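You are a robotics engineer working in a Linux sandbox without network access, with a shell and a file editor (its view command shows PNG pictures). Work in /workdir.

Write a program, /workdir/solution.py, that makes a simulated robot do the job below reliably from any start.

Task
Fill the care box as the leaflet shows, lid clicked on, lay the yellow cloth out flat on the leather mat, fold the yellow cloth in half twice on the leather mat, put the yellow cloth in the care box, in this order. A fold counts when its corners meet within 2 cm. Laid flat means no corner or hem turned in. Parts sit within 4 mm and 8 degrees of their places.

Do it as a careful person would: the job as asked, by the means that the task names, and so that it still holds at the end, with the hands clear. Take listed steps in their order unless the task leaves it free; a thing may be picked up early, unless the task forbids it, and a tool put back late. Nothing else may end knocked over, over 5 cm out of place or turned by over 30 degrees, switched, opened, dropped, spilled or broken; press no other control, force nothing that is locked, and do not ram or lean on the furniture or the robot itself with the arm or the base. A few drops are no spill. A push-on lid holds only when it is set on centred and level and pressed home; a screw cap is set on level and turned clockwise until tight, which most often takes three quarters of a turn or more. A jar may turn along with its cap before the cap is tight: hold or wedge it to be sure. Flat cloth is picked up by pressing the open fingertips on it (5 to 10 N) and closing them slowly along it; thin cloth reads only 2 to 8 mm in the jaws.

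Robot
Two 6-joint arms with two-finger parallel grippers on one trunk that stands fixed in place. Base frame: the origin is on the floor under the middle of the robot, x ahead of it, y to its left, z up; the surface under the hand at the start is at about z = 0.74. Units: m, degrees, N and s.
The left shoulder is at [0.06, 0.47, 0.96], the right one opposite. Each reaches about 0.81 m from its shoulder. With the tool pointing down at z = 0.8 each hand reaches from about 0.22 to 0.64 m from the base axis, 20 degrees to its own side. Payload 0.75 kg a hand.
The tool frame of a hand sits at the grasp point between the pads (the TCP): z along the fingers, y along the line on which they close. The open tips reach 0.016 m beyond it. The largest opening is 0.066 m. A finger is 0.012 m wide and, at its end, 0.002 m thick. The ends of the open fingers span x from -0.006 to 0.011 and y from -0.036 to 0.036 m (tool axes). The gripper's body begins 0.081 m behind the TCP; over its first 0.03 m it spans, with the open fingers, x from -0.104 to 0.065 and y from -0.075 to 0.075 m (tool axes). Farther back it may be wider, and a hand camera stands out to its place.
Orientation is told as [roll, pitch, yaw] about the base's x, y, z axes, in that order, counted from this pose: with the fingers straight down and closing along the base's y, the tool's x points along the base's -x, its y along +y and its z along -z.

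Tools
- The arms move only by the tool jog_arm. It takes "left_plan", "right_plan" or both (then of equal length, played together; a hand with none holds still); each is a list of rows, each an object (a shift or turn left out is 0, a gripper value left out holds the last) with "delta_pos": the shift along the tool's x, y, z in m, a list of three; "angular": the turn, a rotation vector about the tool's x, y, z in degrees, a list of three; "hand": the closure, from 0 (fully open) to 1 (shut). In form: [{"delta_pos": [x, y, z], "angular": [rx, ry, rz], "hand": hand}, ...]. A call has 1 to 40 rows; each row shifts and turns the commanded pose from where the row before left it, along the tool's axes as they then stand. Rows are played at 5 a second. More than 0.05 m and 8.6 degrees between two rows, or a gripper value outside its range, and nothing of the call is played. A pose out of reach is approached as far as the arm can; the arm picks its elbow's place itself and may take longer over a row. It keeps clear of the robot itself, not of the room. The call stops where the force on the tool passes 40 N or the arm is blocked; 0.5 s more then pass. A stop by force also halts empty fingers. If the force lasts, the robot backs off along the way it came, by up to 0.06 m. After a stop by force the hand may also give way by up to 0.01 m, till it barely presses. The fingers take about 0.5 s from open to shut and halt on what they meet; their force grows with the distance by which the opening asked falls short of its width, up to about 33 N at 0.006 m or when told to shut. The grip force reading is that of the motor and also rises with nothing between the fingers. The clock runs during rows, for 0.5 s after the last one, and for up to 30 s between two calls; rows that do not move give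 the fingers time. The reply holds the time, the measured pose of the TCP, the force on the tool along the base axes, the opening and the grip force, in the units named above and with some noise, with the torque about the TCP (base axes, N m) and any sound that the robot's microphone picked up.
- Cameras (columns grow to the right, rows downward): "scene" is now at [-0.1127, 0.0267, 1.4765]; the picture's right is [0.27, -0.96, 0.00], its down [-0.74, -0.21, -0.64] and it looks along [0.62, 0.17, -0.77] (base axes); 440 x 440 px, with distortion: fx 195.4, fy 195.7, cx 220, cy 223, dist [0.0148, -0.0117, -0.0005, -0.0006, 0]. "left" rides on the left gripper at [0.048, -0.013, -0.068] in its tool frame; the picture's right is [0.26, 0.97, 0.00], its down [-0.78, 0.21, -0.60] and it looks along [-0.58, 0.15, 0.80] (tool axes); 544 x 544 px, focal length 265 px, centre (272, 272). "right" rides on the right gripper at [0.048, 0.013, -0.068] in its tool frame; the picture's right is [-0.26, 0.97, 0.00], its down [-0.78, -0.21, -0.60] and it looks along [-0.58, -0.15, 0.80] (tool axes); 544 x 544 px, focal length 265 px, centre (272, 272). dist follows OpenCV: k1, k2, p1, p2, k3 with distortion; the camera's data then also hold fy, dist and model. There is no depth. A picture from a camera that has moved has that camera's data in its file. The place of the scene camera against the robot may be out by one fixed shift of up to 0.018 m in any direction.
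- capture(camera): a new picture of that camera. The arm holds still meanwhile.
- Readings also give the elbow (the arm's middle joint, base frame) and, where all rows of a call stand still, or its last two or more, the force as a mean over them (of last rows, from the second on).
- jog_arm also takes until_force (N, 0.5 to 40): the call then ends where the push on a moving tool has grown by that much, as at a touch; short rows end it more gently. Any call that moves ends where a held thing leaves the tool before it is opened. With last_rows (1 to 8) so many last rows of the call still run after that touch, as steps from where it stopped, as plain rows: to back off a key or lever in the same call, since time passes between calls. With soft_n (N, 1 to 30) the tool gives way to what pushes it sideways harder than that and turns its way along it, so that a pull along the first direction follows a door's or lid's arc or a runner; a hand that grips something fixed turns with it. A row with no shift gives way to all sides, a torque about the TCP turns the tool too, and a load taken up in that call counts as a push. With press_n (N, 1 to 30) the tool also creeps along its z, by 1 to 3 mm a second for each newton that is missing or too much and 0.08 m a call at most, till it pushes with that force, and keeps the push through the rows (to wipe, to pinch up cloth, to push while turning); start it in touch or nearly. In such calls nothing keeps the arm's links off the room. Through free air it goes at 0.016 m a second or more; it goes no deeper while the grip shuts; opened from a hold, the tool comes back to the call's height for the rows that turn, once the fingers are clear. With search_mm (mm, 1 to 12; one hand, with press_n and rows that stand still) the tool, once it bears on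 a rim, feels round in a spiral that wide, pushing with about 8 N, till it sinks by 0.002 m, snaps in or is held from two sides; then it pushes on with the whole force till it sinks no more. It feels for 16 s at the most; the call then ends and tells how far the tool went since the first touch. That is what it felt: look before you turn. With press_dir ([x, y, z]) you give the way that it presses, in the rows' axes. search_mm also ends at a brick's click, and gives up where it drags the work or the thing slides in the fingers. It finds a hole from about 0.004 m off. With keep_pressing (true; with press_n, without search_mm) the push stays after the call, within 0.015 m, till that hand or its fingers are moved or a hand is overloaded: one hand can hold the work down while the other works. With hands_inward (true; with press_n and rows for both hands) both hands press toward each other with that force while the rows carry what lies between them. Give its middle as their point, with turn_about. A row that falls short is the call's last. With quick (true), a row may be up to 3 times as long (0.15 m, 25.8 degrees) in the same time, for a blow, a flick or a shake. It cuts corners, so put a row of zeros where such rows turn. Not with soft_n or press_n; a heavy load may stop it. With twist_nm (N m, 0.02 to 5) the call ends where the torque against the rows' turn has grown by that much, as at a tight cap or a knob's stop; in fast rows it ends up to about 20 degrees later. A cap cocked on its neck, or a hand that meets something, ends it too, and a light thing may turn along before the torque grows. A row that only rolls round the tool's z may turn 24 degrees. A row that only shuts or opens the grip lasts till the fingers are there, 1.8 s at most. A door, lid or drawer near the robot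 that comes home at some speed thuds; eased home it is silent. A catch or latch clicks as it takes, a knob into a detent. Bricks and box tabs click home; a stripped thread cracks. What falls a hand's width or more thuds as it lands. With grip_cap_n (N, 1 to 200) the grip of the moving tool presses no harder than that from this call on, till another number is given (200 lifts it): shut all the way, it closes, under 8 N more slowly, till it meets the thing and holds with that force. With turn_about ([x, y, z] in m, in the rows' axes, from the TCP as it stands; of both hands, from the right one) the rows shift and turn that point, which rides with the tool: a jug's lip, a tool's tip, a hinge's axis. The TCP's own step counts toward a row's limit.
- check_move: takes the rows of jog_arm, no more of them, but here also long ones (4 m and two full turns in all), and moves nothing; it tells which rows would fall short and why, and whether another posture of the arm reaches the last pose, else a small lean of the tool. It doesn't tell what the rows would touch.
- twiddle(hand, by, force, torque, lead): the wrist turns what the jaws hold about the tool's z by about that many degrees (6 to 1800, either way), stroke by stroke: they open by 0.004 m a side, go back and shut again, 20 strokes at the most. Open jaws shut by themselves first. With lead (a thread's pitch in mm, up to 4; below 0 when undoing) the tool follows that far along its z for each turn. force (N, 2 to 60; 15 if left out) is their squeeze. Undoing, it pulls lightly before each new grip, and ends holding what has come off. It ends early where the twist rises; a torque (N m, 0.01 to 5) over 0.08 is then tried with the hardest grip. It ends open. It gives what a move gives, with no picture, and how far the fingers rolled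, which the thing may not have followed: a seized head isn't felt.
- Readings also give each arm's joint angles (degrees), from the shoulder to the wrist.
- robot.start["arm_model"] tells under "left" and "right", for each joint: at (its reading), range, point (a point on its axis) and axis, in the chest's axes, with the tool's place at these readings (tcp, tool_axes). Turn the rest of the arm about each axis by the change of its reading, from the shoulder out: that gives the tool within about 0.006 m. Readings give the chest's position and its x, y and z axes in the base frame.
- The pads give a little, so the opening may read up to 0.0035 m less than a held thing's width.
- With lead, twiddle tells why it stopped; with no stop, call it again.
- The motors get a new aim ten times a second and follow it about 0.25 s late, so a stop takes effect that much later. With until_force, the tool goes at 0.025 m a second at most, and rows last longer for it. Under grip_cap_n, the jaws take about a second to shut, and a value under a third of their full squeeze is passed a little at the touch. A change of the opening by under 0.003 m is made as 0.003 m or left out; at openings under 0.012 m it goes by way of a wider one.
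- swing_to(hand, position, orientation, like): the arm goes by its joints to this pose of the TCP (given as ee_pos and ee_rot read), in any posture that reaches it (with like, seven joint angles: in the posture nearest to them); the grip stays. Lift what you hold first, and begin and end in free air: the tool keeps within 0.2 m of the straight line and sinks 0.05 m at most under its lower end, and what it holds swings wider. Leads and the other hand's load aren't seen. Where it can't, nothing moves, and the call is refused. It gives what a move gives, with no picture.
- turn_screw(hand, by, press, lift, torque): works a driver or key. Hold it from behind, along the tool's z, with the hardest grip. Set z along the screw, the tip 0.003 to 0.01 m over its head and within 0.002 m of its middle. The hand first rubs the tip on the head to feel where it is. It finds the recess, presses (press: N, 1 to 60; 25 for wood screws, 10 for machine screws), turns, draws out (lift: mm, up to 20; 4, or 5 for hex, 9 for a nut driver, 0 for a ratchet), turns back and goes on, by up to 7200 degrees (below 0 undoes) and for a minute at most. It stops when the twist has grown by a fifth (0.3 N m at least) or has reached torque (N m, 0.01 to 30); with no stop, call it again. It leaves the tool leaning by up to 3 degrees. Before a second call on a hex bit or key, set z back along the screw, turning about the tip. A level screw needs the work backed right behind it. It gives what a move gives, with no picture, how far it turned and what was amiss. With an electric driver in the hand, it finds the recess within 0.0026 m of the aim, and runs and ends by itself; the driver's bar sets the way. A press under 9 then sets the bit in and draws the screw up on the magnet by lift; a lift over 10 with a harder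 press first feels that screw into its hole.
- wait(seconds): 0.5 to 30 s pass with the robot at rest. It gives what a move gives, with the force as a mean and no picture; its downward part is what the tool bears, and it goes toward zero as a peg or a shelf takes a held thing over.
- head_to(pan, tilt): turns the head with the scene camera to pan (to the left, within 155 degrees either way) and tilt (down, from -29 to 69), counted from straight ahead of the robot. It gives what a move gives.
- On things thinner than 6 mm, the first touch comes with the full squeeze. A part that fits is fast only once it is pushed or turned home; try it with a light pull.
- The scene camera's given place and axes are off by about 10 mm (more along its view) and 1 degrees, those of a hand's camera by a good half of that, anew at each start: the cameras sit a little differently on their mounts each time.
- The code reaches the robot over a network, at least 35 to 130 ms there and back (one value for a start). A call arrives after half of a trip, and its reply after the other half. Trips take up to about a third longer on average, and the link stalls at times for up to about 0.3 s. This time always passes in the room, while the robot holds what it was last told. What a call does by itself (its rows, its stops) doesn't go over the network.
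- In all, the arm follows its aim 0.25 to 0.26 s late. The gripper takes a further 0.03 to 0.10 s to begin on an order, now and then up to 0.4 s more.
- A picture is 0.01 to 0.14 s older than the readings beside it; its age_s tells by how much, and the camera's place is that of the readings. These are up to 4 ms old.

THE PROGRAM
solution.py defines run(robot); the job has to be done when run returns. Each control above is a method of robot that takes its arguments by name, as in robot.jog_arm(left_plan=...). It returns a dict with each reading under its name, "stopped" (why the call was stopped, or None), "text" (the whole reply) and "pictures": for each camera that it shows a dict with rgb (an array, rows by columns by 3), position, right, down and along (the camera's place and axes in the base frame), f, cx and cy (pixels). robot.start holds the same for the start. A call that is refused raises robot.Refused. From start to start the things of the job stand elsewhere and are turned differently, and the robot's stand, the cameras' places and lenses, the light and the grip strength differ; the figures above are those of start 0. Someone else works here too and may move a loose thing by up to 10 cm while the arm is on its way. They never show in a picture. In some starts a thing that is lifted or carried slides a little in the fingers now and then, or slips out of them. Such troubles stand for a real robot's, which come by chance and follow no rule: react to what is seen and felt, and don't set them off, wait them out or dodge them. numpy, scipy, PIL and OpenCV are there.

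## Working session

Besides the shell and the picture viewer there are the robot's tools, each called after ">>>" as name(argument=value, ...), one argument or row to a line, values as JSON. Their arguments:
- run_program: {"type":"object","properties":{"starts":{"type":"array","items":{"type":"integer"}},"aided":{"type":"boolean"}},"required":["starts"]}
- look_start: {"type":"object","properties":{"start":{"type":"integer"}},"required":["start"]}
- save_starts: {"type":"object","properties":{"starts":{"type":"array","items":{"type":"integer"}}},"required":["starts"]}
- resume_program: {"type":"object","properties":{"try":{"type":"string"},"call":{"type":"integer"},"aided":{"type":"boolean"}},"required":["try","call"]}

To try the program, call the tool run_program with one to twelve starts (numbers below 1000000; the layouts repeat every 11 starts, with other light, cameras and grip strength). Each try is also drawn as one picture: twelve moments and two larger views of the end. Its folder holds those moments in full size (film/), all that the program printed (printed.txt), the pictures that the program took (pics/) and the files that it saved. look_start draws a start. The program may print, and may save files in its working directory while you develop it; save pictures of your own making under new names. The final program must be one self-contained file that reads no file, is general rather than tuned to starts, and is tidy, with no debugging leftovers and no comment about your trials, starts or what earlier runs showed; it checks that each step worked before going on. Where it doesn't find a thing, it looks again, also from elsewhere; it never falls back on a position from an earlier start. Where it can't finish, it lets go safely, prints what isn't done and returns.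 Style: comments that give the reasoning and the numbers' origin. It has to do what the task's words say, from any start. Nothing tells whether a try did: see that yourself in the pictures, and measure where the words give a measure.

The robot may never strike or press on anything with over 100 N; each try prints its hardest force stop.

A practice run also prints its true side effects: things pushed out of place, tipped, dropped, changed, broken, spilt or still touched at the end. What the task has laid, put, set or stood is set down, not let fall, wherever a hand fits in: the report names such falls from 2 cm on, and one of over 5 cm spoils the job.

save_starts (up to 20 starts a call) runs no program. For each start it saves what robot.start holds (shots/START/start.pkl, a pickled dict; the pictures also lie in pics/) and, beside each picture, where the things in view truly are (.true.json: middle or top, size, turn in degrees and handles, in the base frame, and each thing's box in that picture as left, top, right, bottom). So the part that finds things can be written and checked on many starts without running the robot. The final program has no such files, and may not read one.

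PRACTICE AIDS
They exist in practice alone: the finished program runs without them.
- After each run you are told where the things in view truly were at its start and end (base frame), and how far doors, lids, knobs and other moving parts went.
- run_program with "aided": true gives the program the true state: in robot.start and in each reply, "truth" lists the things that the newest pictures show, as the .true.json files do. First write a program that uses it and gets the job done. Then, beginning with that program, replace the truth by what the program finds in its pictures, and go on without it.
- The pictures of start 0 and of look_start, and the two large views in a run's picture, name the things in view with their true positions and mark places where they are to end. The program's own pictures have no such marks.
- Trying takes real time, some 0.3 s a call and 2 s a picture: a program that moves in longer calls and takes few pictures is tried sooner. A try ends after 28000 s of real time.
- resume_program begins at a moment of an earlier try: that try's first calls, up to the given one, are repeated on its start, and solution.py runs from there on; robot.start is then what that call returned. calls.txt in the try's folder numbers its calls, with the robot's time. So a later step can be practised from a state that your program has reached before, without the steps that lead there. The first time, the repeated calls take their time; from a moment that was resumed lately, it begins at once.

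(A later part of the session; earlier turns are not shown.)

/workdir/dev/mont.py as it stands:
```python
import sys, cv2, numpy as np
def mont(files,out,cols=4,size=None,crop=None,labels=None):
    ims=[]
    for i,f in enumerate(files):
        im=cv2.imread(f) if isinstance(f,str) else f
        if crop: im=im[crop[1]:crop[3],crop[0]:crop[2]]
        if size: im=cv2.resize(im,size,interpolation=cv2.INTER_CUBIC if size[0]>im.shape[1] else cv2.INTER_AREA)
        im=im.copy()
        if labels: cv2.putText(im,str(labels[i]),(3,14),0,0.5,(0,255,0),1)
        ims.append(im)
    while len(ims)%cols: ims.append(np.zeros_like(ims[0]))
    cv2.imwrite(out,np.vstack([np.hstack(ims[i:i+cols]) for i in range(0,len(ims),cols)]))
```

```bash
cd /workdir && cat src/e_survey.py src/f_eyes.py src/g_cloth_vision.py
```

```text
# ----------------------------------------------------------------------------
# Calibration
# ----------------------------------------------------------------------------
TABLE_AREA = Area((0.22, -0.5), (0.72, 0.66), 0.004)


def learn_grey(views):
    """The bare table is the largest and the most colourless of what lies in the area."""
    rows = []
    for view in views:
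        values = view.flatten(np.dstack(view.raw), TABLE_AREA, TABLE_Z).reshape(-1, 3)
        rows.append(values[values[:, 2] > 0])
    values = np.concatenate(rows)
    values = values[values[:, 2] > 0.55 * np.percentile(values[:, 2], 90)]
    tint = values[:, 0] + values[:, 1]
    views[0].camera.grey = np.median(values[tint < np.percentile(tint, 10) + 0.12], 0)


def rough_box(view):
    """The box by its outline; of its two ends, the one with the recesses has more shade."""
    area, z = TABLE_AREA, TABLE_Z + BOX_HEIGHT
    wood = view.flatten(view.mask("wood"), area, z - 0.005)
    score, place, yaw = area.best_match(wood, block_template(*BOX_SIZE, 0.025), 0.22, np.arange(0, 180, 3))
    if score < 0.5:
        return None
    light, contrast = view.mask("light"), []
    for turn in (0, 180):
        points = placed([*place, z, yaw + turn], np.stack(np.meshgrid(
            np.linspace(-0.09, 0.09, 30), np.linspace(0.07, 0.13, 12)), -1))
        contrast.append(np.ptp(np.percentile(sample(light, view.project(points)), [4, 70])))
    return np.array([*place, z, yaw + 180 * np.argmax(contrast), 0, 0])


def rough_mat(view):
    area = TABLE_AREA
    seen = view.flatten(view.mask("mat") - view.mask("grey"), area, TABLE_Z)
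    score, place, yaw = area.best_match(seen, block_template(*MAT_SIZE, 0.03), 0.3, np.arange(-30, 31, 2))
    return np.array([*place, TABLE_Z + MAT_THICK, yaw]) if score > 0.5 else None


def finger_pixels(camera, view, error, points):
    pos, axes = camera.mount
    return view.pixels((points - pos - error[3:]) @ (rot(error[:3]) @ axes))


def finger_edges(views):
    """Finds the open fingers' outline: they are all that stays dark in every picture of a hand."""
    camera = views[0].camera
    view = View(dict(views[0].picture, rgb=np.max([v.rgb for v in views], 0)), camera)
    points, tangents, outward = finger_outline(MAX_OPEN)
    dark = np.float32(soft((0.5 - view.raw[2] / camera.grey[2]) / 0.03))
    camera.fingers = cv2.dilate(np.float32(dark > 0.5), np.ones((9, 9)))
    blurred = cv2.GaussianBlur(dark, (0, 0), 3)

    def fit(error):
        return (sample(blurred, finger_pixels(camera, view, error, points - 0.002 * outward))
                - sample(blurred, finger_pixels(camera, view, error, points + 0.002 * outward))).sum()

    def misses(error):
        return ((finger_pixels(camera, view, error, edges.points) - edges.pixels) * edges.normals).sum(1)

    steps = np.arange(-0.018, 0.0181, 0.002)
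    camera.error = max((np.array([0, 0, 0, x, y, z]) for x in steps for y in steps for z in steps[::2]), key=fit)
    for reach in (10, 6, 3):
        view.locate()
        pos, axes = view.tool
        at, normals, seen = view.across(pos + points @ axes.T, tangents @ axes.T, outward @ axes.T)
        pixels, strength = view.edge_search(at, normals, reach, dark, 1 - dark)
        seen &= strength > 0
        edges = Edges((points[seen], pixels[seen], normals[seen]))
        camera.error = solve(camera.error, np.zeros(6), np.repeat([0.03, 0.02], 3), [(range(6), misses)], 0.2 * reach)
    return misses


def calibrate(cameras, views, mat, box):
    """Fits joint offsets and camera mountings to the edges of the mat, the box and the fingers.

    Returns the mat, the box, and the share of each camera's edge points that fit within a pixel.
    """
    slots = {"left": range(0, 15), "right": range(15, 30), "scene": range(30, 36)}
    on_mat, on_box = range(36, 40), range(40, 46)
    # How far each value may be off, by the robot's description; a pixel's miss weighs 1.
    hand_spread = [2.0] * 6 + [0.0015, 0.0007, 0.0007] + [0.01] * 3 + [0.006] * 3
    spread = 3 * np.array(2 * hand_spread + [0.02] * 3 + [0.015] * 3
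                          + [0.05, 0.05, 0.0005, 5] + [0.05, 0.05, 0.003, 10, 1, 1])
    prior = np.r_[np.zeros(36), mat, box]
    values, finger_terms = prior.copy(), []
    for hand in HANDS:
        at, misses = slots[hand][-6:], finger_edges(views[hand])
        values[at] = cameras[hand].error
        finger_terms.append((at, lambda values, at=at, misses=misses: 3 * misses(values[at])))

    def apply(values, name):
        cameras[name].error = values[slots[name][-6:]]
        if cameras[name].arm:
            cameras[name].arm.offsets = values[slots[name][:9]]

    def picture_term(name, view, reach):
        apply(values, name)
        view.locate()
        of_mat, of_box = mat_edges(view, values[on_mat], reach), box_edges(view, values[on_box], reach)

        def residual(values):
            apply(values, name)
            view.locate()
            return np.r_[of_mat.misses(view, values[on_mat]), of_box.misses(view, values[on_box])]
        return [*slots[name], *on_mat, *on_box], residual

    for reach in (40, 25, 14, 8, 5, 3):
        terms = {name: [picture_term(name, view, min(reach, 8) if name == "scene" else reach)
                        for view in views[name]] for name in cameras}
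        values = solve(values, prior, spread, sum(terms.values(), finger_terms), 0.2 * reach, rounds=3)
    share = {name: np.mean(abs(np.concatenate([f(values) for _, f in terms[name]])) < 1) for name in cameras}
    return values[on_mat], values[on_box], share
class Eyes:
    """Takes pictures and finds the things of the job in them."""

    def __init__(self, body):
        self.body = body
        pictures = body.robot.start["pictures"]
        self.cameras = {h: Camera(pictures[h], body.arms[h], body.reading(h)) for h in HANDS}
        self.cameras["scene"] = Camera(pictures["scene"])
        self.mat = self.box = None

    def shoot(self, name):
        if name in HANDS:                       # the hand creeps on a little after a move
            self.body.play({name: [{}] * 2})
        return View(self.body.robot.capture(camera=name)["pictures"][name], self.cameras[name])

    def overview(self):
        self.body.park()
        return self.shoot("scene")

    def viewpoint(self, hand, target, distance, yaw, tilt=0.0, floor=0.1):
        """A pose from which the hand camera sees `target` above the fingers, or None."""
        arm = self.body.arms[hand]
        sight = unit([-0.27, -0.07 * arm.sign, 0.96])        # towards the picture's upper middle
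        for tilt in np.arange(tilt, 56, 3.0):
            axes = attitude(yaw, tilt, arm.outward(target))
            pos = target - axes @ (distance * sight + self.cameras[hand].in_tool()[0])
            pos[2] = max(pos[2], TABLE_Z + floor)
            if arm.reaches(pos, axes) and pos[0] < 0.6:      # the leaflets stand beyond x = 0.72
                return pos, axes
        return None

    def look(self, hand, target, distance, yaw=None, **limits):
        yaw = self.body.arms[hand].outward(target) if yaw is None else yaw
        pose = self.viewpoint(hand, np.asarray(target, float), distance, yaw, **limits)
        if pose is None:
            return None
        self.body.travel(hand, *pose)
        return self.shoot(hand)

    def survey(self):
        """Calibrates both arms and all cameras on the mat and the box."""
        body = self.body
        body.park()
        body.set_opening(HANDS, MAX_OPEN)
        for pan, tilt in ((12, 53), (16, 50), (8, 56), (20, 55)):
            body.state = body.robot.head_to(pan=pan, tilt=tilt)
            scene = self.shoot("scene")
            learn_grey([scene])
            mat, box = rough_mat(scene), rough_box(scene)
            if mat is None or box is None:
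                continue
            views = {"scene": [scene]}
            for hand, target in (("left", (mat[:3] + box[:3]) / 2), ("right", mat[:3] - [0, 0.08, 0])):
                out = body.arms[hand].outward(target)
                # Each joint has to take well-spread angles for its offset to show.
                found = [self.look(hand, target, distance, out + turn, tilt=lean) for turn, lean, distance in (
                    (-140, 25, 0.3), (-85, -12, 0.22), (-45, 30, 0.3), (0, -12, 0.3), (10, 30, 0.24),
                    (60, 0, 0.2), (95, 30, 0.32), (140, 0, 0.24))]
                views[hand] = [view for view in found if view]
                learn_grey(views[hand])
                body.park()
            again = self.shoot("scene")
            moved = [now is None or norm(now[:2] - then[:2]) > 0.01 or abs(wrap(now[3] - then[3])) > 4
                     for now, then in ((rough_mat(again), mat), (rough_box(again), box))]
            if any(moved):
                continue
            self.mat, self.box, share = calibrate(self.cameras, views, mat, box)
            for hand in HANDS:
                body.resync(hand)
            if min(share.values()) > 0.7:
                return
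        raise Trouble("the mat and the box were not found")

    def fit_box(self, views, box, reaches=(20, 8, 4, 3), spread=(0.05, 0.05, 0.001, 10, 0.5, 0.5), least=60):
        """The box that agrees best with the views, or None if too little of it agrees."""
        prior = np.array([*box[:2], self.mat[2] + BOX_HEIGHT - 0.0015, *box[3:]])
        for reach in reaches:
            found = [(view, box_edges(view, box, reach)) for view in views]

            def misses(values):
                return np.concatenate([edges.misses(view, values) for view, edges in found])
            box = solve(box, prior, 3 * np.array(spread), [(range(6), misses)], 0.2 * reach)
        fits = abs(misses(box)) < 1.2
        return box if fits.sum() > least and fits.mean() > 0.6 else None

    def find_box(self):
        """Finds the box in the scene picture and measures it with the left hand's camera."""
        for turn in (0, -60, 60):
            box = rough_box(self.overview())
            if box is not None:
                view = self.look("left", box[:3], 0.3, self.body.arms["left"].outward(box) + turn)
                box = self.fit_box([view], box) if view else None
            if box is not None:
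                self.box = box
                return box
        raise Trouble("the box was not found")

    def ground(self, point):
        """The height of what a thing stands on at this place."""
        def within(thing, middle, size):
            return (abs(((np.array(point[:2]) - thing[:2]) @ about_z(thing[3])[:2, :2]) - middle) < size / 2).all()
        if within(self.box, 0, BOX_SIZE):
            return self.box[2] - (BOX_HEIGHT - BOX_FLOOR) * within(self.box, TRAY, TRAY_SIZE)
        return self.mat[2] - MAT_THICK * (not within(self.mat, 0, MAT_SIZE))

    def wide_views(self):
        views = []
        for hand, target, yaws in (("right", [0.55, -0.12], (0, 70)), ("left", [0.55, 0.12], (-20,)),
                                   ("left", [0.45, 0.45], (0,))):
            views += [self.look(hand, at_height(target, TABLE_Z), 0.33, yaw) for yaw in yaws]
            self.body.park()
        return [view for view in views if view]

    def candidates(self, part, views, count=3):
        """The likeliest places of a part, on the table or on the box, best first."""
        area, found = Area((0.26, -0.42), (0.74, 0.68), 0.0015), []
        for z in (self.mat[2] + part.height, self.box[2] + part.height):
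            weights = [cv2.erode(view.shows(area, z), np.ones((31, 31))) for view in views]
            score = sum(w * part.match(view, area, z) for w, view in zip(weights, views)) / (sum(weights) + 0.3)
            for cell in np.argwhere((score == ndimage.maximum_filter(score, 41)) & (score > 0.1)):
                place = area.place(*cell)
                if abs(self.ground(place) + part.height - z) < 0.01:
                    found.append((score[tuple(cell)], np.array([*place, self.ground(place) + part.height, 0, 0, 0])))
        places = [place for _, place in sorted(found, key=lambda f: -f[0])[:count]]
        if part.length:                         # the way it points, from the spread of its colour
            for place in places:
                near = Area.around(place, 0.08, 0.002)
                mask = sum(view.flatten(view.mask("brush"), near, place[2] - 0.008) for view in views)
                spread = np.cov(near.points(0)[..., :2].reshape(-1, 2).T, aweights=mask.ravel() ** 2 + 1e-9)
                place[3] = bearing(np.linalg.eigh(spread)[1][:, 1])
        return places

    def identify(self, part, view, near):
        """The part's form (a brush may have fallen) and place in a close picture, or None."""
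        area, best = Area.around(near, 0.11, 0.0015), (0.0, None)
        score = part.match(view, area, near[2]) * (np.linalg.norm(area.points(near[2]) - near[:3], axis=2) < 0.05)
        spot = area.place(*np.unravel_index(score.argmax(), score.shape))
        forms = ((BRUSH, 180), (FALLEN_BRUSH, 360)) if part.length else ((part, 1),)
        for lift in (0, 0.008, -0.008, 0.016, -0.016):          # it may lie on the cloth, or in a recess
            for form, turn in forms:
                top = at_height(spot, self.ground(spot) + form.height + lift)
                place, share = form.measure(view, top, 0.035, range(0, turn, 4))
                share *= form.looks_right(view, place)
                if share > best[0] + 0.1 * (lift != 0):
                    best = share, (form, place)
            if best[0] > 0.6:
                break
        return best[1] if best[0] > 0.4 else None


# ----------------------------------------------------------------------------
# Seeing the cloth
# ----------------------------------------------------------------------------
CLOTH_SIDE = 0.30


class Corner:
    """A corner of the cloth: its tip and the directions of its two hems, anticlockwise."""

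    def __init__(self, tip, hems, lengths):
        self.tip, self.hems, self.lengths = tip, hems, lengths
        self.inward = unit(hems[0] + hems[1])


def outlines(view, area, z):
    """The cloth's outlines, a point to the millimetre, and where they are truly seen."""
    mask = view.flatten(view.mask("cloth"), area, z)
    hidden = view.flatten(view.mask("dark") * (1 - view.mask("cloth")) - 1, area, z) > -0.5
    hidden = cv2.dilate(cv2.morphologyEx(np.uint8(hidden), cv2.MORPH_OPEN, np.ones((7, 7))), np.ones((7, 7)))
    found = []
    for contour in cv2.findContours(np.uint8(mask > 0.5), cv2.RETR_EXTERNAL, cv2.CHAIN_APPROX_NONE)[0]:
        if cv2.contourArea(contour) * area.cell ** 2 > 0.03 ** 2:
            cols, rows = contour[::-1, 0].T
            points = ndimage.gaussian_filter1d(area.place(rows, cols), 1.0, axis=0, mode="wrap")
            run = np.r_[0, np.cumsum(np.linalg.norm(np.diff(points, axis=0), axis=1))]
            steps = np.arange(0, run[-1], 0.001)
            points = np.stack([np.interp(steps, run, points[:, i]) for i in (0, 1)], 1)
            if cv2.contourArea(np.float32(points), oriented=True) < 0:
                points = points[::-1]
            found.append((points, area.look_up(hidden, points) == 0))
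    return found


def cross(a, b):
    return a[..., 0] * b[..., 1] - a[..., 1] * b[..., 0]


def seen_corners(view, area, z):
    """Sharp, roughly square corners with straight sides in the cloth's outline."""
    corners = []
    for points, seen in outlines(view, area, z):
        ahead, behind = np.roll(points, -14, 0) - points, np.roll(points, 14, 0) - points
        angle = np.degrees(np.arctan2(cross(ahead, behind), (ahead * behind).sum(1))) % 360
        for i in np.flatnonzero((angle == ndimage.minimum_filter1d(angle, 21, mode="wrap")) & (angle < 125)):
            if not seen[np.arange(i - 16, i + 17) % len(points)].all():
                continue
            lines, lengths = [], []
            for way in (1, -1):
                side = points[(i + way * np.arange(3, 150)) % len(points)]
                middle = side[:20].mean(0)
                along = np.linalg.svd(side[:20] - middle)[2][0]
                along *= np.sign(along @ (middle - points[i]))
                astray = abs(cross(along, side - middle)) > 0.001 + 0.00012 * np.arange(len(side))
                lengths.append(0.003 + 0.001 * np.argmax(np.r_[astray, True]))
                lines.append((middle, along))
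            (p, a), (q, b) = lines
            if min(lengths) > 0.018 and 55 < np.degrees(np.arctan2(cross(a, b), a @ b)) < 120:
                tip = p + a * cross(q - p, b) / cross(a, b)
                if norm(tip - points[i]) < 0.004:
                    corners.append(Corner(at_height(tip, z), [at_height(a, 0), at_height(b, 0)], lengths))
    return corners


def crossing(rays):
    """The point nearest to some (origin, direction) rays, and its largest distance from them."""
    across = [np.eye(3) - np.outer(d, d) for _, d in rays]
    point = np.linalg.solve(sum(across) + 1e-9 * np.eye(3), sum(m @ o for m, (o, _) in zip(across, rays)))
    return point, max(norm(m @ (point - o)) for m, (o, _) in zip(across, rays))
```

```bash
cd /workdir && cat src/h_kit.py dev/t_kit.py solution.py dev/lib.py
```

```text
# ----------------------------------------------------------------------------
# Filling the box
# ----------------------------------------------------------------------------
# The lowest spots of a leaning hand, in tool axes: its camera, its body's edge, its fingers' backs.
HAND_SPOTS = np.array([[0.07, y, -0.055] for y in (-0.025, 0, 0.025)]
                      + [[0.065, y, -0.081] for y in steps(0.075, 0.03)]
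                      + [[0.004, side * (0.036 + 0.4 * s), TIP - s] for side in (1, -1) for s in (0, 0.02, 0.04)])
CLUTTER_TOP = 0.057      # above the table: the heap of cloth and the candle arm


def grip_pose(part, place, axes):
    """The pose in which the fingers cross the part's middle, their lower corners clear of the table."""
    tilt = np.radians(attitude_parts(axes)[1])
    hold = min(part.hold, part.height - 0.001 - 0.005 * np.sin(tilt))
    return at_tips(place[:3] - hold * UP + unit(at_height(axes[:, 2], 0)) * hold / 2 * np.tan(tilt), axes)


class Clutter:
    """Where tall things stand, by a scene picture."""

    def __init__(self, view):
        self.view, self.area = view, TABLE_AREA
        tall = view.mask("dark") + view.mask("brush") + view.mask("cloth")
        self.tall = np.float32(view.flatten(tall, self.area, TABLE_Z + 0.02) > 0.5)
        self.tall[:int(0.04 / self.area.cell)] = 0           # the dark floor before the table

    def lift_over(self, points, part, place):
        """How far the points have to rise to clear all but the part itself."""
        local = (points - place[:3]) @ about_z(place[3])
        own = np.hypot(np.maximum(abs(local[:, 0]) - (part.length or 0) / 2, 0), local[:, 1]) < part.width / 2 + 0.025
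        under = (self.area.look_up(self.tall, points) > 0.3) & ~own
        return np.max(TABLE_Z + CLUTTER_TOP - points[under, 2], initial=0.0)


class Kit:
    """Clears the mat of the box, and puts the tin, its lid and the brush into it."""

    def __init__(self, body, eyes):
        self.body, self.eyes = body, eyes
        self.clutter = self.stand = None
        self.last_seen = {}

    # -- the box ---------------------------------------------------------------
    def place_box(self):
        """Slides the box to the mat's left side, recesses away from the robot, all in the left arm's reach."""
        body, eyes = self.body, self.eyes
        goal = np.array([0.45, eyes.mat[1] + MAT_SIZE[1] / 2 + BOX_SIZE[0] / 2 + 0.017, 0, -90])
        for _ in range(6):
            box = eyes.find_box()
            gap = np.r_[goal[:2] - box[:2], 0, wrap(goal[3] - box[3])]
            if norm(gap[:2]) < 0.015 and abs(gap[3]) < 5:
                return
            way = self.box_drag(box, gap)
            body.travel("left", *raised(way[0], 0.035), opening=0.03)
            body.settle("left")
            if not body.lower("left", way[0], above=0.015) and 0.003 < body.shut("left", 200) < 0.009:
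                body.move("left", *(raised(pose, 0.002) for pose in way[1:]), step=0.015)
                body.settle("left")
            body.back_off("left")
        raise Trouble("the box could not be moved off the mat")

    def box_drag(self, box, gap):
        """Poses of a hand that holds one of the tray's walls, for as much of the way as it reaches."""
        arm = self.body.arms["left"]
        walls = [([side * 0.105, 0], 90) for side in (1, -1)] + [([0, -0.142], 0)]
        for share in (1.0, 0.5, 0.25):
            ways = []
            for (wall, across), flip in itertools.product(walls, (0, 180)):
                way = []
                for t in np.linspace(0, share, 13):
                    # It turns before it is quite there, so that its corners keep off the side bench.
                    now = box[:4] + gap * [t, t * t if gap[1] > 0 else t, 0, min(1.25 * t, 1)]
                    way.append(at_tips(placed(now, [*wall, -0.012]), attitude(now[3] + across + flip)))
                rolls = np.array([arm.inverse(*pose)[5] for pose in way])
                if all(arm.reaches(*pose) for pose in way) and abs(np.diff(rolls)).max() < 90:
                    ways.append((abs(rolls).max() + 100 * (across == 0), way))
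            if ways:
                return min(ways, key=lambda way: way[0])[1]
        raise Trouble("the box is out of reach")

    # -- taking a part ---------------------------------------------------------
    def look_round(self):
        """Notes the clutter, and a free spot on the mat where both hands can reach."""
        view = self.eyes.overview()
        self.clutter = Clutter(view)
        edge, z = self.eyes.mat[1] - MAT_SIZE[1] / 2, self.eyes.mat[2]
        spots = [np.array([x, edge + y, z]) for x, y in ((0.41, 0.055), (0.34, 0.09), (0.41, 0.12), (0.34, 0.16))]
        free = [sample(view.mask("mat"), view.project(np.r_[circle(spot, 0.04, z, 12)[0], circle(spot, 0.02, z, 6)[0]]))
                .mean() > 0.85 for spot in spots]
        self.stand = spots[np.argmax(free)]
        return view

    def stand_pose(self, hand, part, tilt):
        out = self.body.arms[hand].outward(self.stand)
        return grip_pose(part, self.stand + part.height * UP, attitude(out, tilt, out))

    def best_grip(self, part, place):
        """The left hand upright if it reaches.  Else a hand leans, about its closing line only."""
        options, arm = [], self.body.arms["left"]
        yaws = place[3] + np.array([0, 180]) if part.length else arm.outward(place) + steps(60, 20)
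        for yaw in yaws:
            pose = grip_pose(part, place, attitude(yaw))
            if arm.reaches(*pose) and arm.reaches(*raised(pose, 0.05)):
                # A fallen brush is taken with its bristles to the hand's left, as stand_up() needs.
                wrong = part is FALLEN_BRUSH and yaw != place[3]
                options.append((0.05 * abs(wrap(yaw - arm.outward(place))) + 30 * wrong - 60, "left", pose))
        for (hand, arm), off in itertools.product(self.body.arms.items(), range(-60, 61, 5)):
            toward = arm.outward(place) + off
            skew = abs(wrap(toward - place[3], 180)) if part.length else 0     # the fingers turn it as they shut
            for tilt in range(2, part.steepest + 1 if skew <= 50 else 0):
                pose = grip_pose(part, place, attitude(toward, tilt, toward))
                if arm.reaches(*pose) and arm.reaches(*self.stand_pose(hand, part, tilt)):
                    options.append((tilt + 0.1 * abs(off) + 0.35 * skew, hand, pose))
                    break
        if not options:
            raise Miss(f"the {part.name} is out of reach")
        return min(options, key=lambda o: o[0] + 1500 * self.clutter.lift_over(
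            o[2][0] + HAND_SPOTS @ o[2][1].T, part, place))[1:]

    def hover(self, part, place):
        """Looks at the part from right above its grip.  Returns its form and place, the hand and its pose."""
        body, form, hand = self.body, part, None
        for _ in range(4):
            before, (hand, pose) = hand, self.best_grip(form, place)
            if before not in (None, hand):
                body.park(before)
            body.travel(hand, *raised(pose, form.hold + 0.04), opening=MAX_OPEN)
            found = self.eyes.identify(part, self.eyes.shoot(hand), place)
            if found is None:
                break
            form, place = found
            new_hand, new_pose = self.best_grip(form, place)
            if new_hand == hand and norm(new_pose[0] - pose[0]) < 0.015 and norm(rot_vec(new_pose[1] @ pose[1].T)) < 0.4:
                return form, place, hand, new_pose
        body.park()
        return None

    def find(self, part):
        """Tries where the part was last seen, then the scene picture, then the hand cameras' wider views."""
        def places():
            if part.name in self.last_seen:
                yield self.last_seen.pop(part.name)
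            yield from self.eyes.candidates(part, [self.look_round()], 2)
            yield from self.eyes.candidates(part, self.eyes.wide_views() + [self.look_round()], 4)
        for place in places():
            try:
                found = self.hover(part, place)
            except Miss:
                continue
            if found:
                return found
        raise Miss(f"the {part.name} was not found within reach")

    def holds(self, hand, part):
        # The pads give, so the opening reads up to 0.0035 less than the width.
        return -0.0035 < self.body.width(hand) - part.width < 0.001 and self.body.state[hand + "_finger_force"] > 8

    def take(self, hand, part, pose):
        body = self.body
        body.move(hand, raised(pose, part.hold + 0.012), step=0.02)
        body.settle(hand)
        if body.lower(hand, pose):
            raise Miss(f"the fingers came down on the {part.name}")
        body.settle(hand, within=0.001, tries=2)
        body.shut(hand, 20 if part is LID else 200)
        if not self.holds(hand, part):
            raise Miss(f"the {part.name} was not gripped")

    def carry(self, hand, part, *way, step=0.025):
        if self.body.move(hand, *way, step=step) or not self.holds(hand, part):
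            raise Miss(f"the {part.name} slipped")

    def set_down(self, hand, part, pose, yaw):
        body = self.body
        self.carry(hand, part, raised(pose, 0.005), step=0.015)
        body.settle(hand, within=0.002)
        body.move(hand, raised(pose, -0.001))
        body.back_off(hand)
        self.last_seen[part.name] = np.array([*(self.stand + part.height * UP), yaw, 0, 0])
        if hand == "right":
            body.park(hand)

    def bring_near(self, hand, part, place):
        """Carries a part to the free spot, no higher than the things on the way ask for."""
        start = self.body.aim[hand]
        goal = self.stand_pose(hand, part, attitude_parts(start[1])[1])
        arm, routes = self.body.arms[hand], []
        rim = circle((0, 0), max(part.width, part.length or 0) / 2 + 0.005, 0, 12)[0]
        for bow in (0, 0.04, -0.04, 0.08):
            middle = self.body.line(hand, start, goal, 1, count=2)[0]
            middle = middle[0] + bow * unit(at_height(middle[0] - arm.shoulder, 0)), middle[1]
            poses = self.body.line(hand, start, middle, 0.02) + self.body.line(hand, middle, goal, 0.02)
            spots = [np.r_[pos + HAND_SPOTS @ axes.T, at_height(pos, TABLE_Z) + rim] for pos, axes in poses]
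            lift = max(self.clutter.lift_over(np.concatenate(spots), part, place), 0.011,
                       max(self.eyes.ground(pos) for pos, _ in poses) - TABLE_Z + 0.009)
            if bow == 0 or arm.reaches(*middle):
                routes.append((lift + 0.05 * abs(bow), [raised(pose, lift) for pose in (start, middle, goal)]))
        self.carry(hand, part, *min(routes, key=lambda route: route[0])[1])
        self.set_down(hand, part, goal, attitude_parts(goal[1])[0])

    def stand_up(self, place, pose):
        """Rights a fallen brush: each hand rolls 45 degrees, and the right one takes its back from the left."""
        body, yaw = self.body, attitude_parts(pose[1])[0]
        if abs(wrap(yaw - place[3])) > 90:      # the wrist cannot turn to it yet
            self.take("left", FALLEN_BRUSH, pose)
            return self.bring_near("left", FALLEN_BRUSH, place)
        self.take("left", FALLEN_BRUSH, (pose[0] + 0.025 * heading(yaw), pose[1]))
        top, rolled = self.stand + 0.05 * UP, attitude(0, 45, -90)
        lying = rolled @ FINGERS_DOWN           # the fallen brush's axes, as held
        held = at_tips(top + lying @ [0.025, 0, -FALLEN_BRUSH.hold], rolled)
        self.carry("left", FALLEN_BRUSH, raised(body.aim["left"], 0.03), raised(held, 0.01), held)
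        body.settle("left")
        back = top + lying @ [-0.025, -FALLEN_BRUSH.width / 2, -FALLEN_BRUSH.height / 2]
        standing, leant = attitude(0, 45, 90) @ FINGERS_DOWN, attitude(0, 25, 0)
        meet = at_tips(back + standing @ [0, 0, -BRUSH.hold], standing @ leant)
        away = meet[0] + 0.05 * standing[:, 2], meet[1]
        body.travel("right", *away, opening=0.05)
        body.settle("right")
        body.move("right", meet, step=0.012)
        body.settle("right")
        body.shut("right", 200)
        if not self.holds("right", BRUSH):
            body.set_opening(["right"], 0.05)
            body.move("right", away, step=0.015)
            body.park("right")
            self.set_down("left", FALLEN_BRUSH, grip_pose(FALLEN_BRUSH, self.stand + [0.025, 0, 0.024], attitude(0)), 0)
            raise Miss("the brush was not handed over")
        body.set_opening(["left"], 0.055)
        body.shift("left", 0.06 * lying[:, 2], step=0.015)
        body.park("left")
        out = body.arms["right"].outward(self.stand)
        goal = grip_pose(BRUSH, self.stand + BRUSH.height * UP - 0.025 * heading(out), attitude(out, 25, out))
        self.carry("right", BRUSH, raised(goal, 0.02))
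        return self.set_down("right", BRUSH, goal, out)

    def fetch(self, part):
        """Ends with the part upright in the left hand."""
        for _ in range(5):
            form, place, hand, pose = self.find(part)
            upright = attitude_parts(pose[1])[1] < 1
            if upright and form is FALLEN_BRUSH:
                self.stand_up(place, pose)
                continue
            if upright and part.length:         # a little off its middle, both ends are in the picture
                pose = pose[0] + 0.006 * pose[1][:, 0], pose[1]
            self.take(hand, form, pose)
            if upright:
                return
            self.bring_near(hand, form, place)
        raise Miss(f"the {part.name} could not be brought within reach")

    # -- putting a part in -----------------------------------------------------
    def seat(self, part):
        """Where the middle of the part's top belongs.  The lid's top is 0.002 thick."""
        height = TIN.height + 0.002 if part is LID else part.height
        return placed(self.eyes.box, [*(SLOT if part.length else POCKET), height - BOX_HEIGHT + BOX_FLOOR + 0.001])

    def line_up(self, part, axes, above):
        """Sees the held part and the box in one picture.  Returns the pose that seats it, or None."""
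        body, eyes = self.body, self.eyes
        view = eyes.shoot("left")
        box = eyes.fit_box([view], eyes.box, (12, 6, 3), (0.004, 0.004, 0.001, 1, 0.2, 0.2), least=15)
        held, share = part.measure_held(view, [0.002 if part.length else -0.004, 0, part.hold - TIP, 0, 0, 0])
        if box is None or norm(box[:2] - eyes.box[:2]) > 0.008 or share < 0.45 or abs(held[5]) > 12:
            return None
        eyes.box = box
        axes = attitude(axes) @ FINGERS_DOWN @ frame(held)[1].T @ FINGERS_DOWN
        pose = self.seat(part) - axes @ FINGERS_DOWN @ held[:3], axes
        return pose if pose[0][2] - TIP > box[2] + 0.0005 else None       # slid up so far, the fingers would bear

    def put_in(self, part):
        body, eyes = self.body, self.eyes
        self.fetch(part)
        start, depth = body.aim["left"], 0.009 if part is LID else BOX_HEIGHT - BOX_FLOOR
        yaw = eyes.box[3] + (0 if part.length else 90)
        pose = grip_pose(part, self.seat(part), attitude(yaw))
        over = raised(pose, depth + 0.008)
        way = [(at_height(start[0], max(start[0][2] + 0.011, over[0][2])), start[1]), over]
        if start[0][1] < eyes.box[1] - 0.25:    # low over the free mat, where a slip does no harm
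            near = np.array([over[0][0] - 0.05, eyes.box[1] - BOX_SIZE[0] / 2 - 0.07, start[0][2] + 0.011])
            way = [raised(start, 0.011), (near, over[1]), (at_height(near, over[0][2]), over[1]), over]
        self.carry("left", part, *way)
        for _ in range(3):
            body.settle("left", within=0.001)
            pose = self.line_up(part, yaw, depth)
            if pose is None or not self.holds("left", part):
                break
            body.heard = ""
            body.move("left", raised(pose, depth + 0.003), step=0.004)
            body.settle("left", within=0.0005, tries=5)
            body.move("left", raised(pose, depth - 0.006), step=0.002)
            if part is LID:
                body.press("left", 12, [{}] * 5, search_mm=3)
            elif body.pose("left")[0][2] < pose[0][2] + depth - 0.0035:
                body.press("left", 4, [{}] * 8)
            if "snap" in body.heard or abs(body.pose("left")[0][2] - pose[0][2]) < 0.004:
                body.back_off("left")
                return
            self.carry("left", part, raised(pose, depth + 0.008), step=0.008)
        if self.holds("left", part):            # it sits askew in the fingers, or the box is not where it was
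            goal = self.stand_pose("left", part, 0)
            self.carry("left", part, raised(body.aim["left"], 0.01), (at_height(goal[0], over[0][2]), goal[1]))
            self.set_down("left", part, goal, attitude_parts(goal[1])[0])
        raise Miss(f"the {part.name} did not go in")

    def is_in(self, part):
        """Looks down on the part's place; a lid that is on but not home is pressed."""
        body, eyes = self.body, self.eyes
        seat, yaw = self.seat(part), eyes.box[3] + (0 if part.length else 90)
        body.travel("left", *raised(grip_pose(part, seat, attitude(yaw)), part.hold + 0.05), opening=MAX_OPEN)
        view = eyes.shoot("left")
        box = eyes.fit_box([view], eyes.box, (12, 6, 3), (0.004, 0.004, 0.001, 1, 0.2, 0.2), least=15)
        if box is None:
            return False
        eyes.box, seat = box, self.seat(part)
        place, share = part.measure(view, seat, 0.01, (box[3],))
        place, share = part.fit(view, place, [*seat, box[3], 0, 0], (0.01, 0.01, 0.005, 5, 3, 3))
        off = (place[:3] - seat) @ about_z(box[3])
        print("   check", part.name, (1000 * off).round(1), place[3:].round(1), round(share, 2))
        return share * part.looks_right(view, place) > 0.45 and norm(off[:2]) < 0.004 and abs(off[2]) < 0.0045

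    def press_lid(self):
        body = self.body
        pose = at_tips(self.seat(LID), attitude(0))
        body.travel("left", *raised(pose, 0.025), opening=0.0)
        body.lower("left", raised(pose, 0.004), above=0.006)
        body.press("left", 28, [{}] * 12)
        body.back_off("left")

    def fill(self, part):
        """Puts one part in and checks it; whatever goes wrong, it is looked for and taken afresh."""
        for _ in range(6):
            try:
                self.place_box()
                self.look_round()
                self.put_in(part)
                if part is LID and "snap" not in self.body.heard:
                    self.press_lid()
                if self.is_in(part):
                    return
                self.last_seen[part.name] = np.array([*self.seat(part), self.eyes.box[3], 0, 0])
            except Miss as miss:
                print(f"{miss}; trying again")
                self.body.back_off(*HANDS)
        raise Trouble(f"the {part.name} is not in its place")


from ex import *
import traceback
def go(x):
    k=Kit(x.b,x.e)
    for part in (TIN,LID,BRUSH):
        k.fill(part); print('IN',part.name,x.r.n)
    x.b.park()
import sys; sys.path.insert(0,'/workdir/dev')
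from t_kit import *
run=main(go,survey=True)
import sys,pickle,time,glob
for f in sorted(glob.glob('/workdir/src/[a-y]_*.py')): exec(compile(open(f).read(),f,'exec'))
np.set_printoptions(precision=3,suppress=True,linewidth=200)
sys.path.insert(0,'/workdir/dev')
from mont import mont
def load(run): return pickle.load(open(glob.glob(f'/workdir/runs/{run}/data.pkl')[0],'rb'))
def T(truth,name): return [o for o in truth if o['name']==name][0]
def rd(st,h): return np.array(st[h+'_ee_pos']),Rotation.from_euler('xyz',st[h+'_ee_rot'],degrees=True).as_matrix()@FINGERS_DOWN
def setup(d):
    st=d['start']; arms={h:Arm(h,st) for h in HANDS}
    cams={h:Camera(st['pictures'][h],arms[h],rd(st,h)) for h in HANDS}; cams['scene']=Camera(st['pictures']['scene'])
    return arms,cams
def draw(view,pts=(),scale=2,cols=((0,255,0),(0,0,255),(255,0,0),(255,255,0))):
    im=cv2.resize(np.clip(view.rgb[...,::-1],0,255).astype(np.uint8),None,fx=scale,fy=scale,interpolation=cv2.INTER_CUBIC)
    for P,c in zip(pts,cols):
        for p in np.reshape(P,(-1,2)):
            if np.all(abs(p)<2000): cv2.circle(im,tuple(np.round(((p+0.5)*scale-0.5)*16).astype(int)),int(12*scale**0.5),c,-1,cv2.LINE_AA,4)
    return im
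def views(run):
    d=load(run); arms,cams=setup(d); c=d['cal']
    for h in HANDS: arms[h].offsets=c['off'][h]
    for n,(a,b,m) in c['cams'].items(): cams[n].error=a; cams[n].grey=b; cams[n].mount=m
    for h in HANDS:
        P=[p for p in d['pics'][:18] if p['cam']==h]
        if len(P)>5: cams[h].fingers=cv2.dilate(np.float32(np.max([p['rgb'] for p in P],0).mean(2)<0.5*cams[h].grey[2]),np.ones((9,9)))
    return d,(lambda i:View(d['pics'][i],cams[d['pics'][i]['cam']]))

def tpose(d,i,name,start):
    t=[o for o in d['pics'][i]['truth'] if o['name']==name]
    if not t: return None
    t=t[0]; m=d['cal']['mat']; p=at_height(t['centre'],t['foot_top_z'][1])-[0.455,0.195+0.05*(start%11==8),0.742]
    return np.r_[placed(m,p),t['yaw']+m[3],t['tilt'],0]
```

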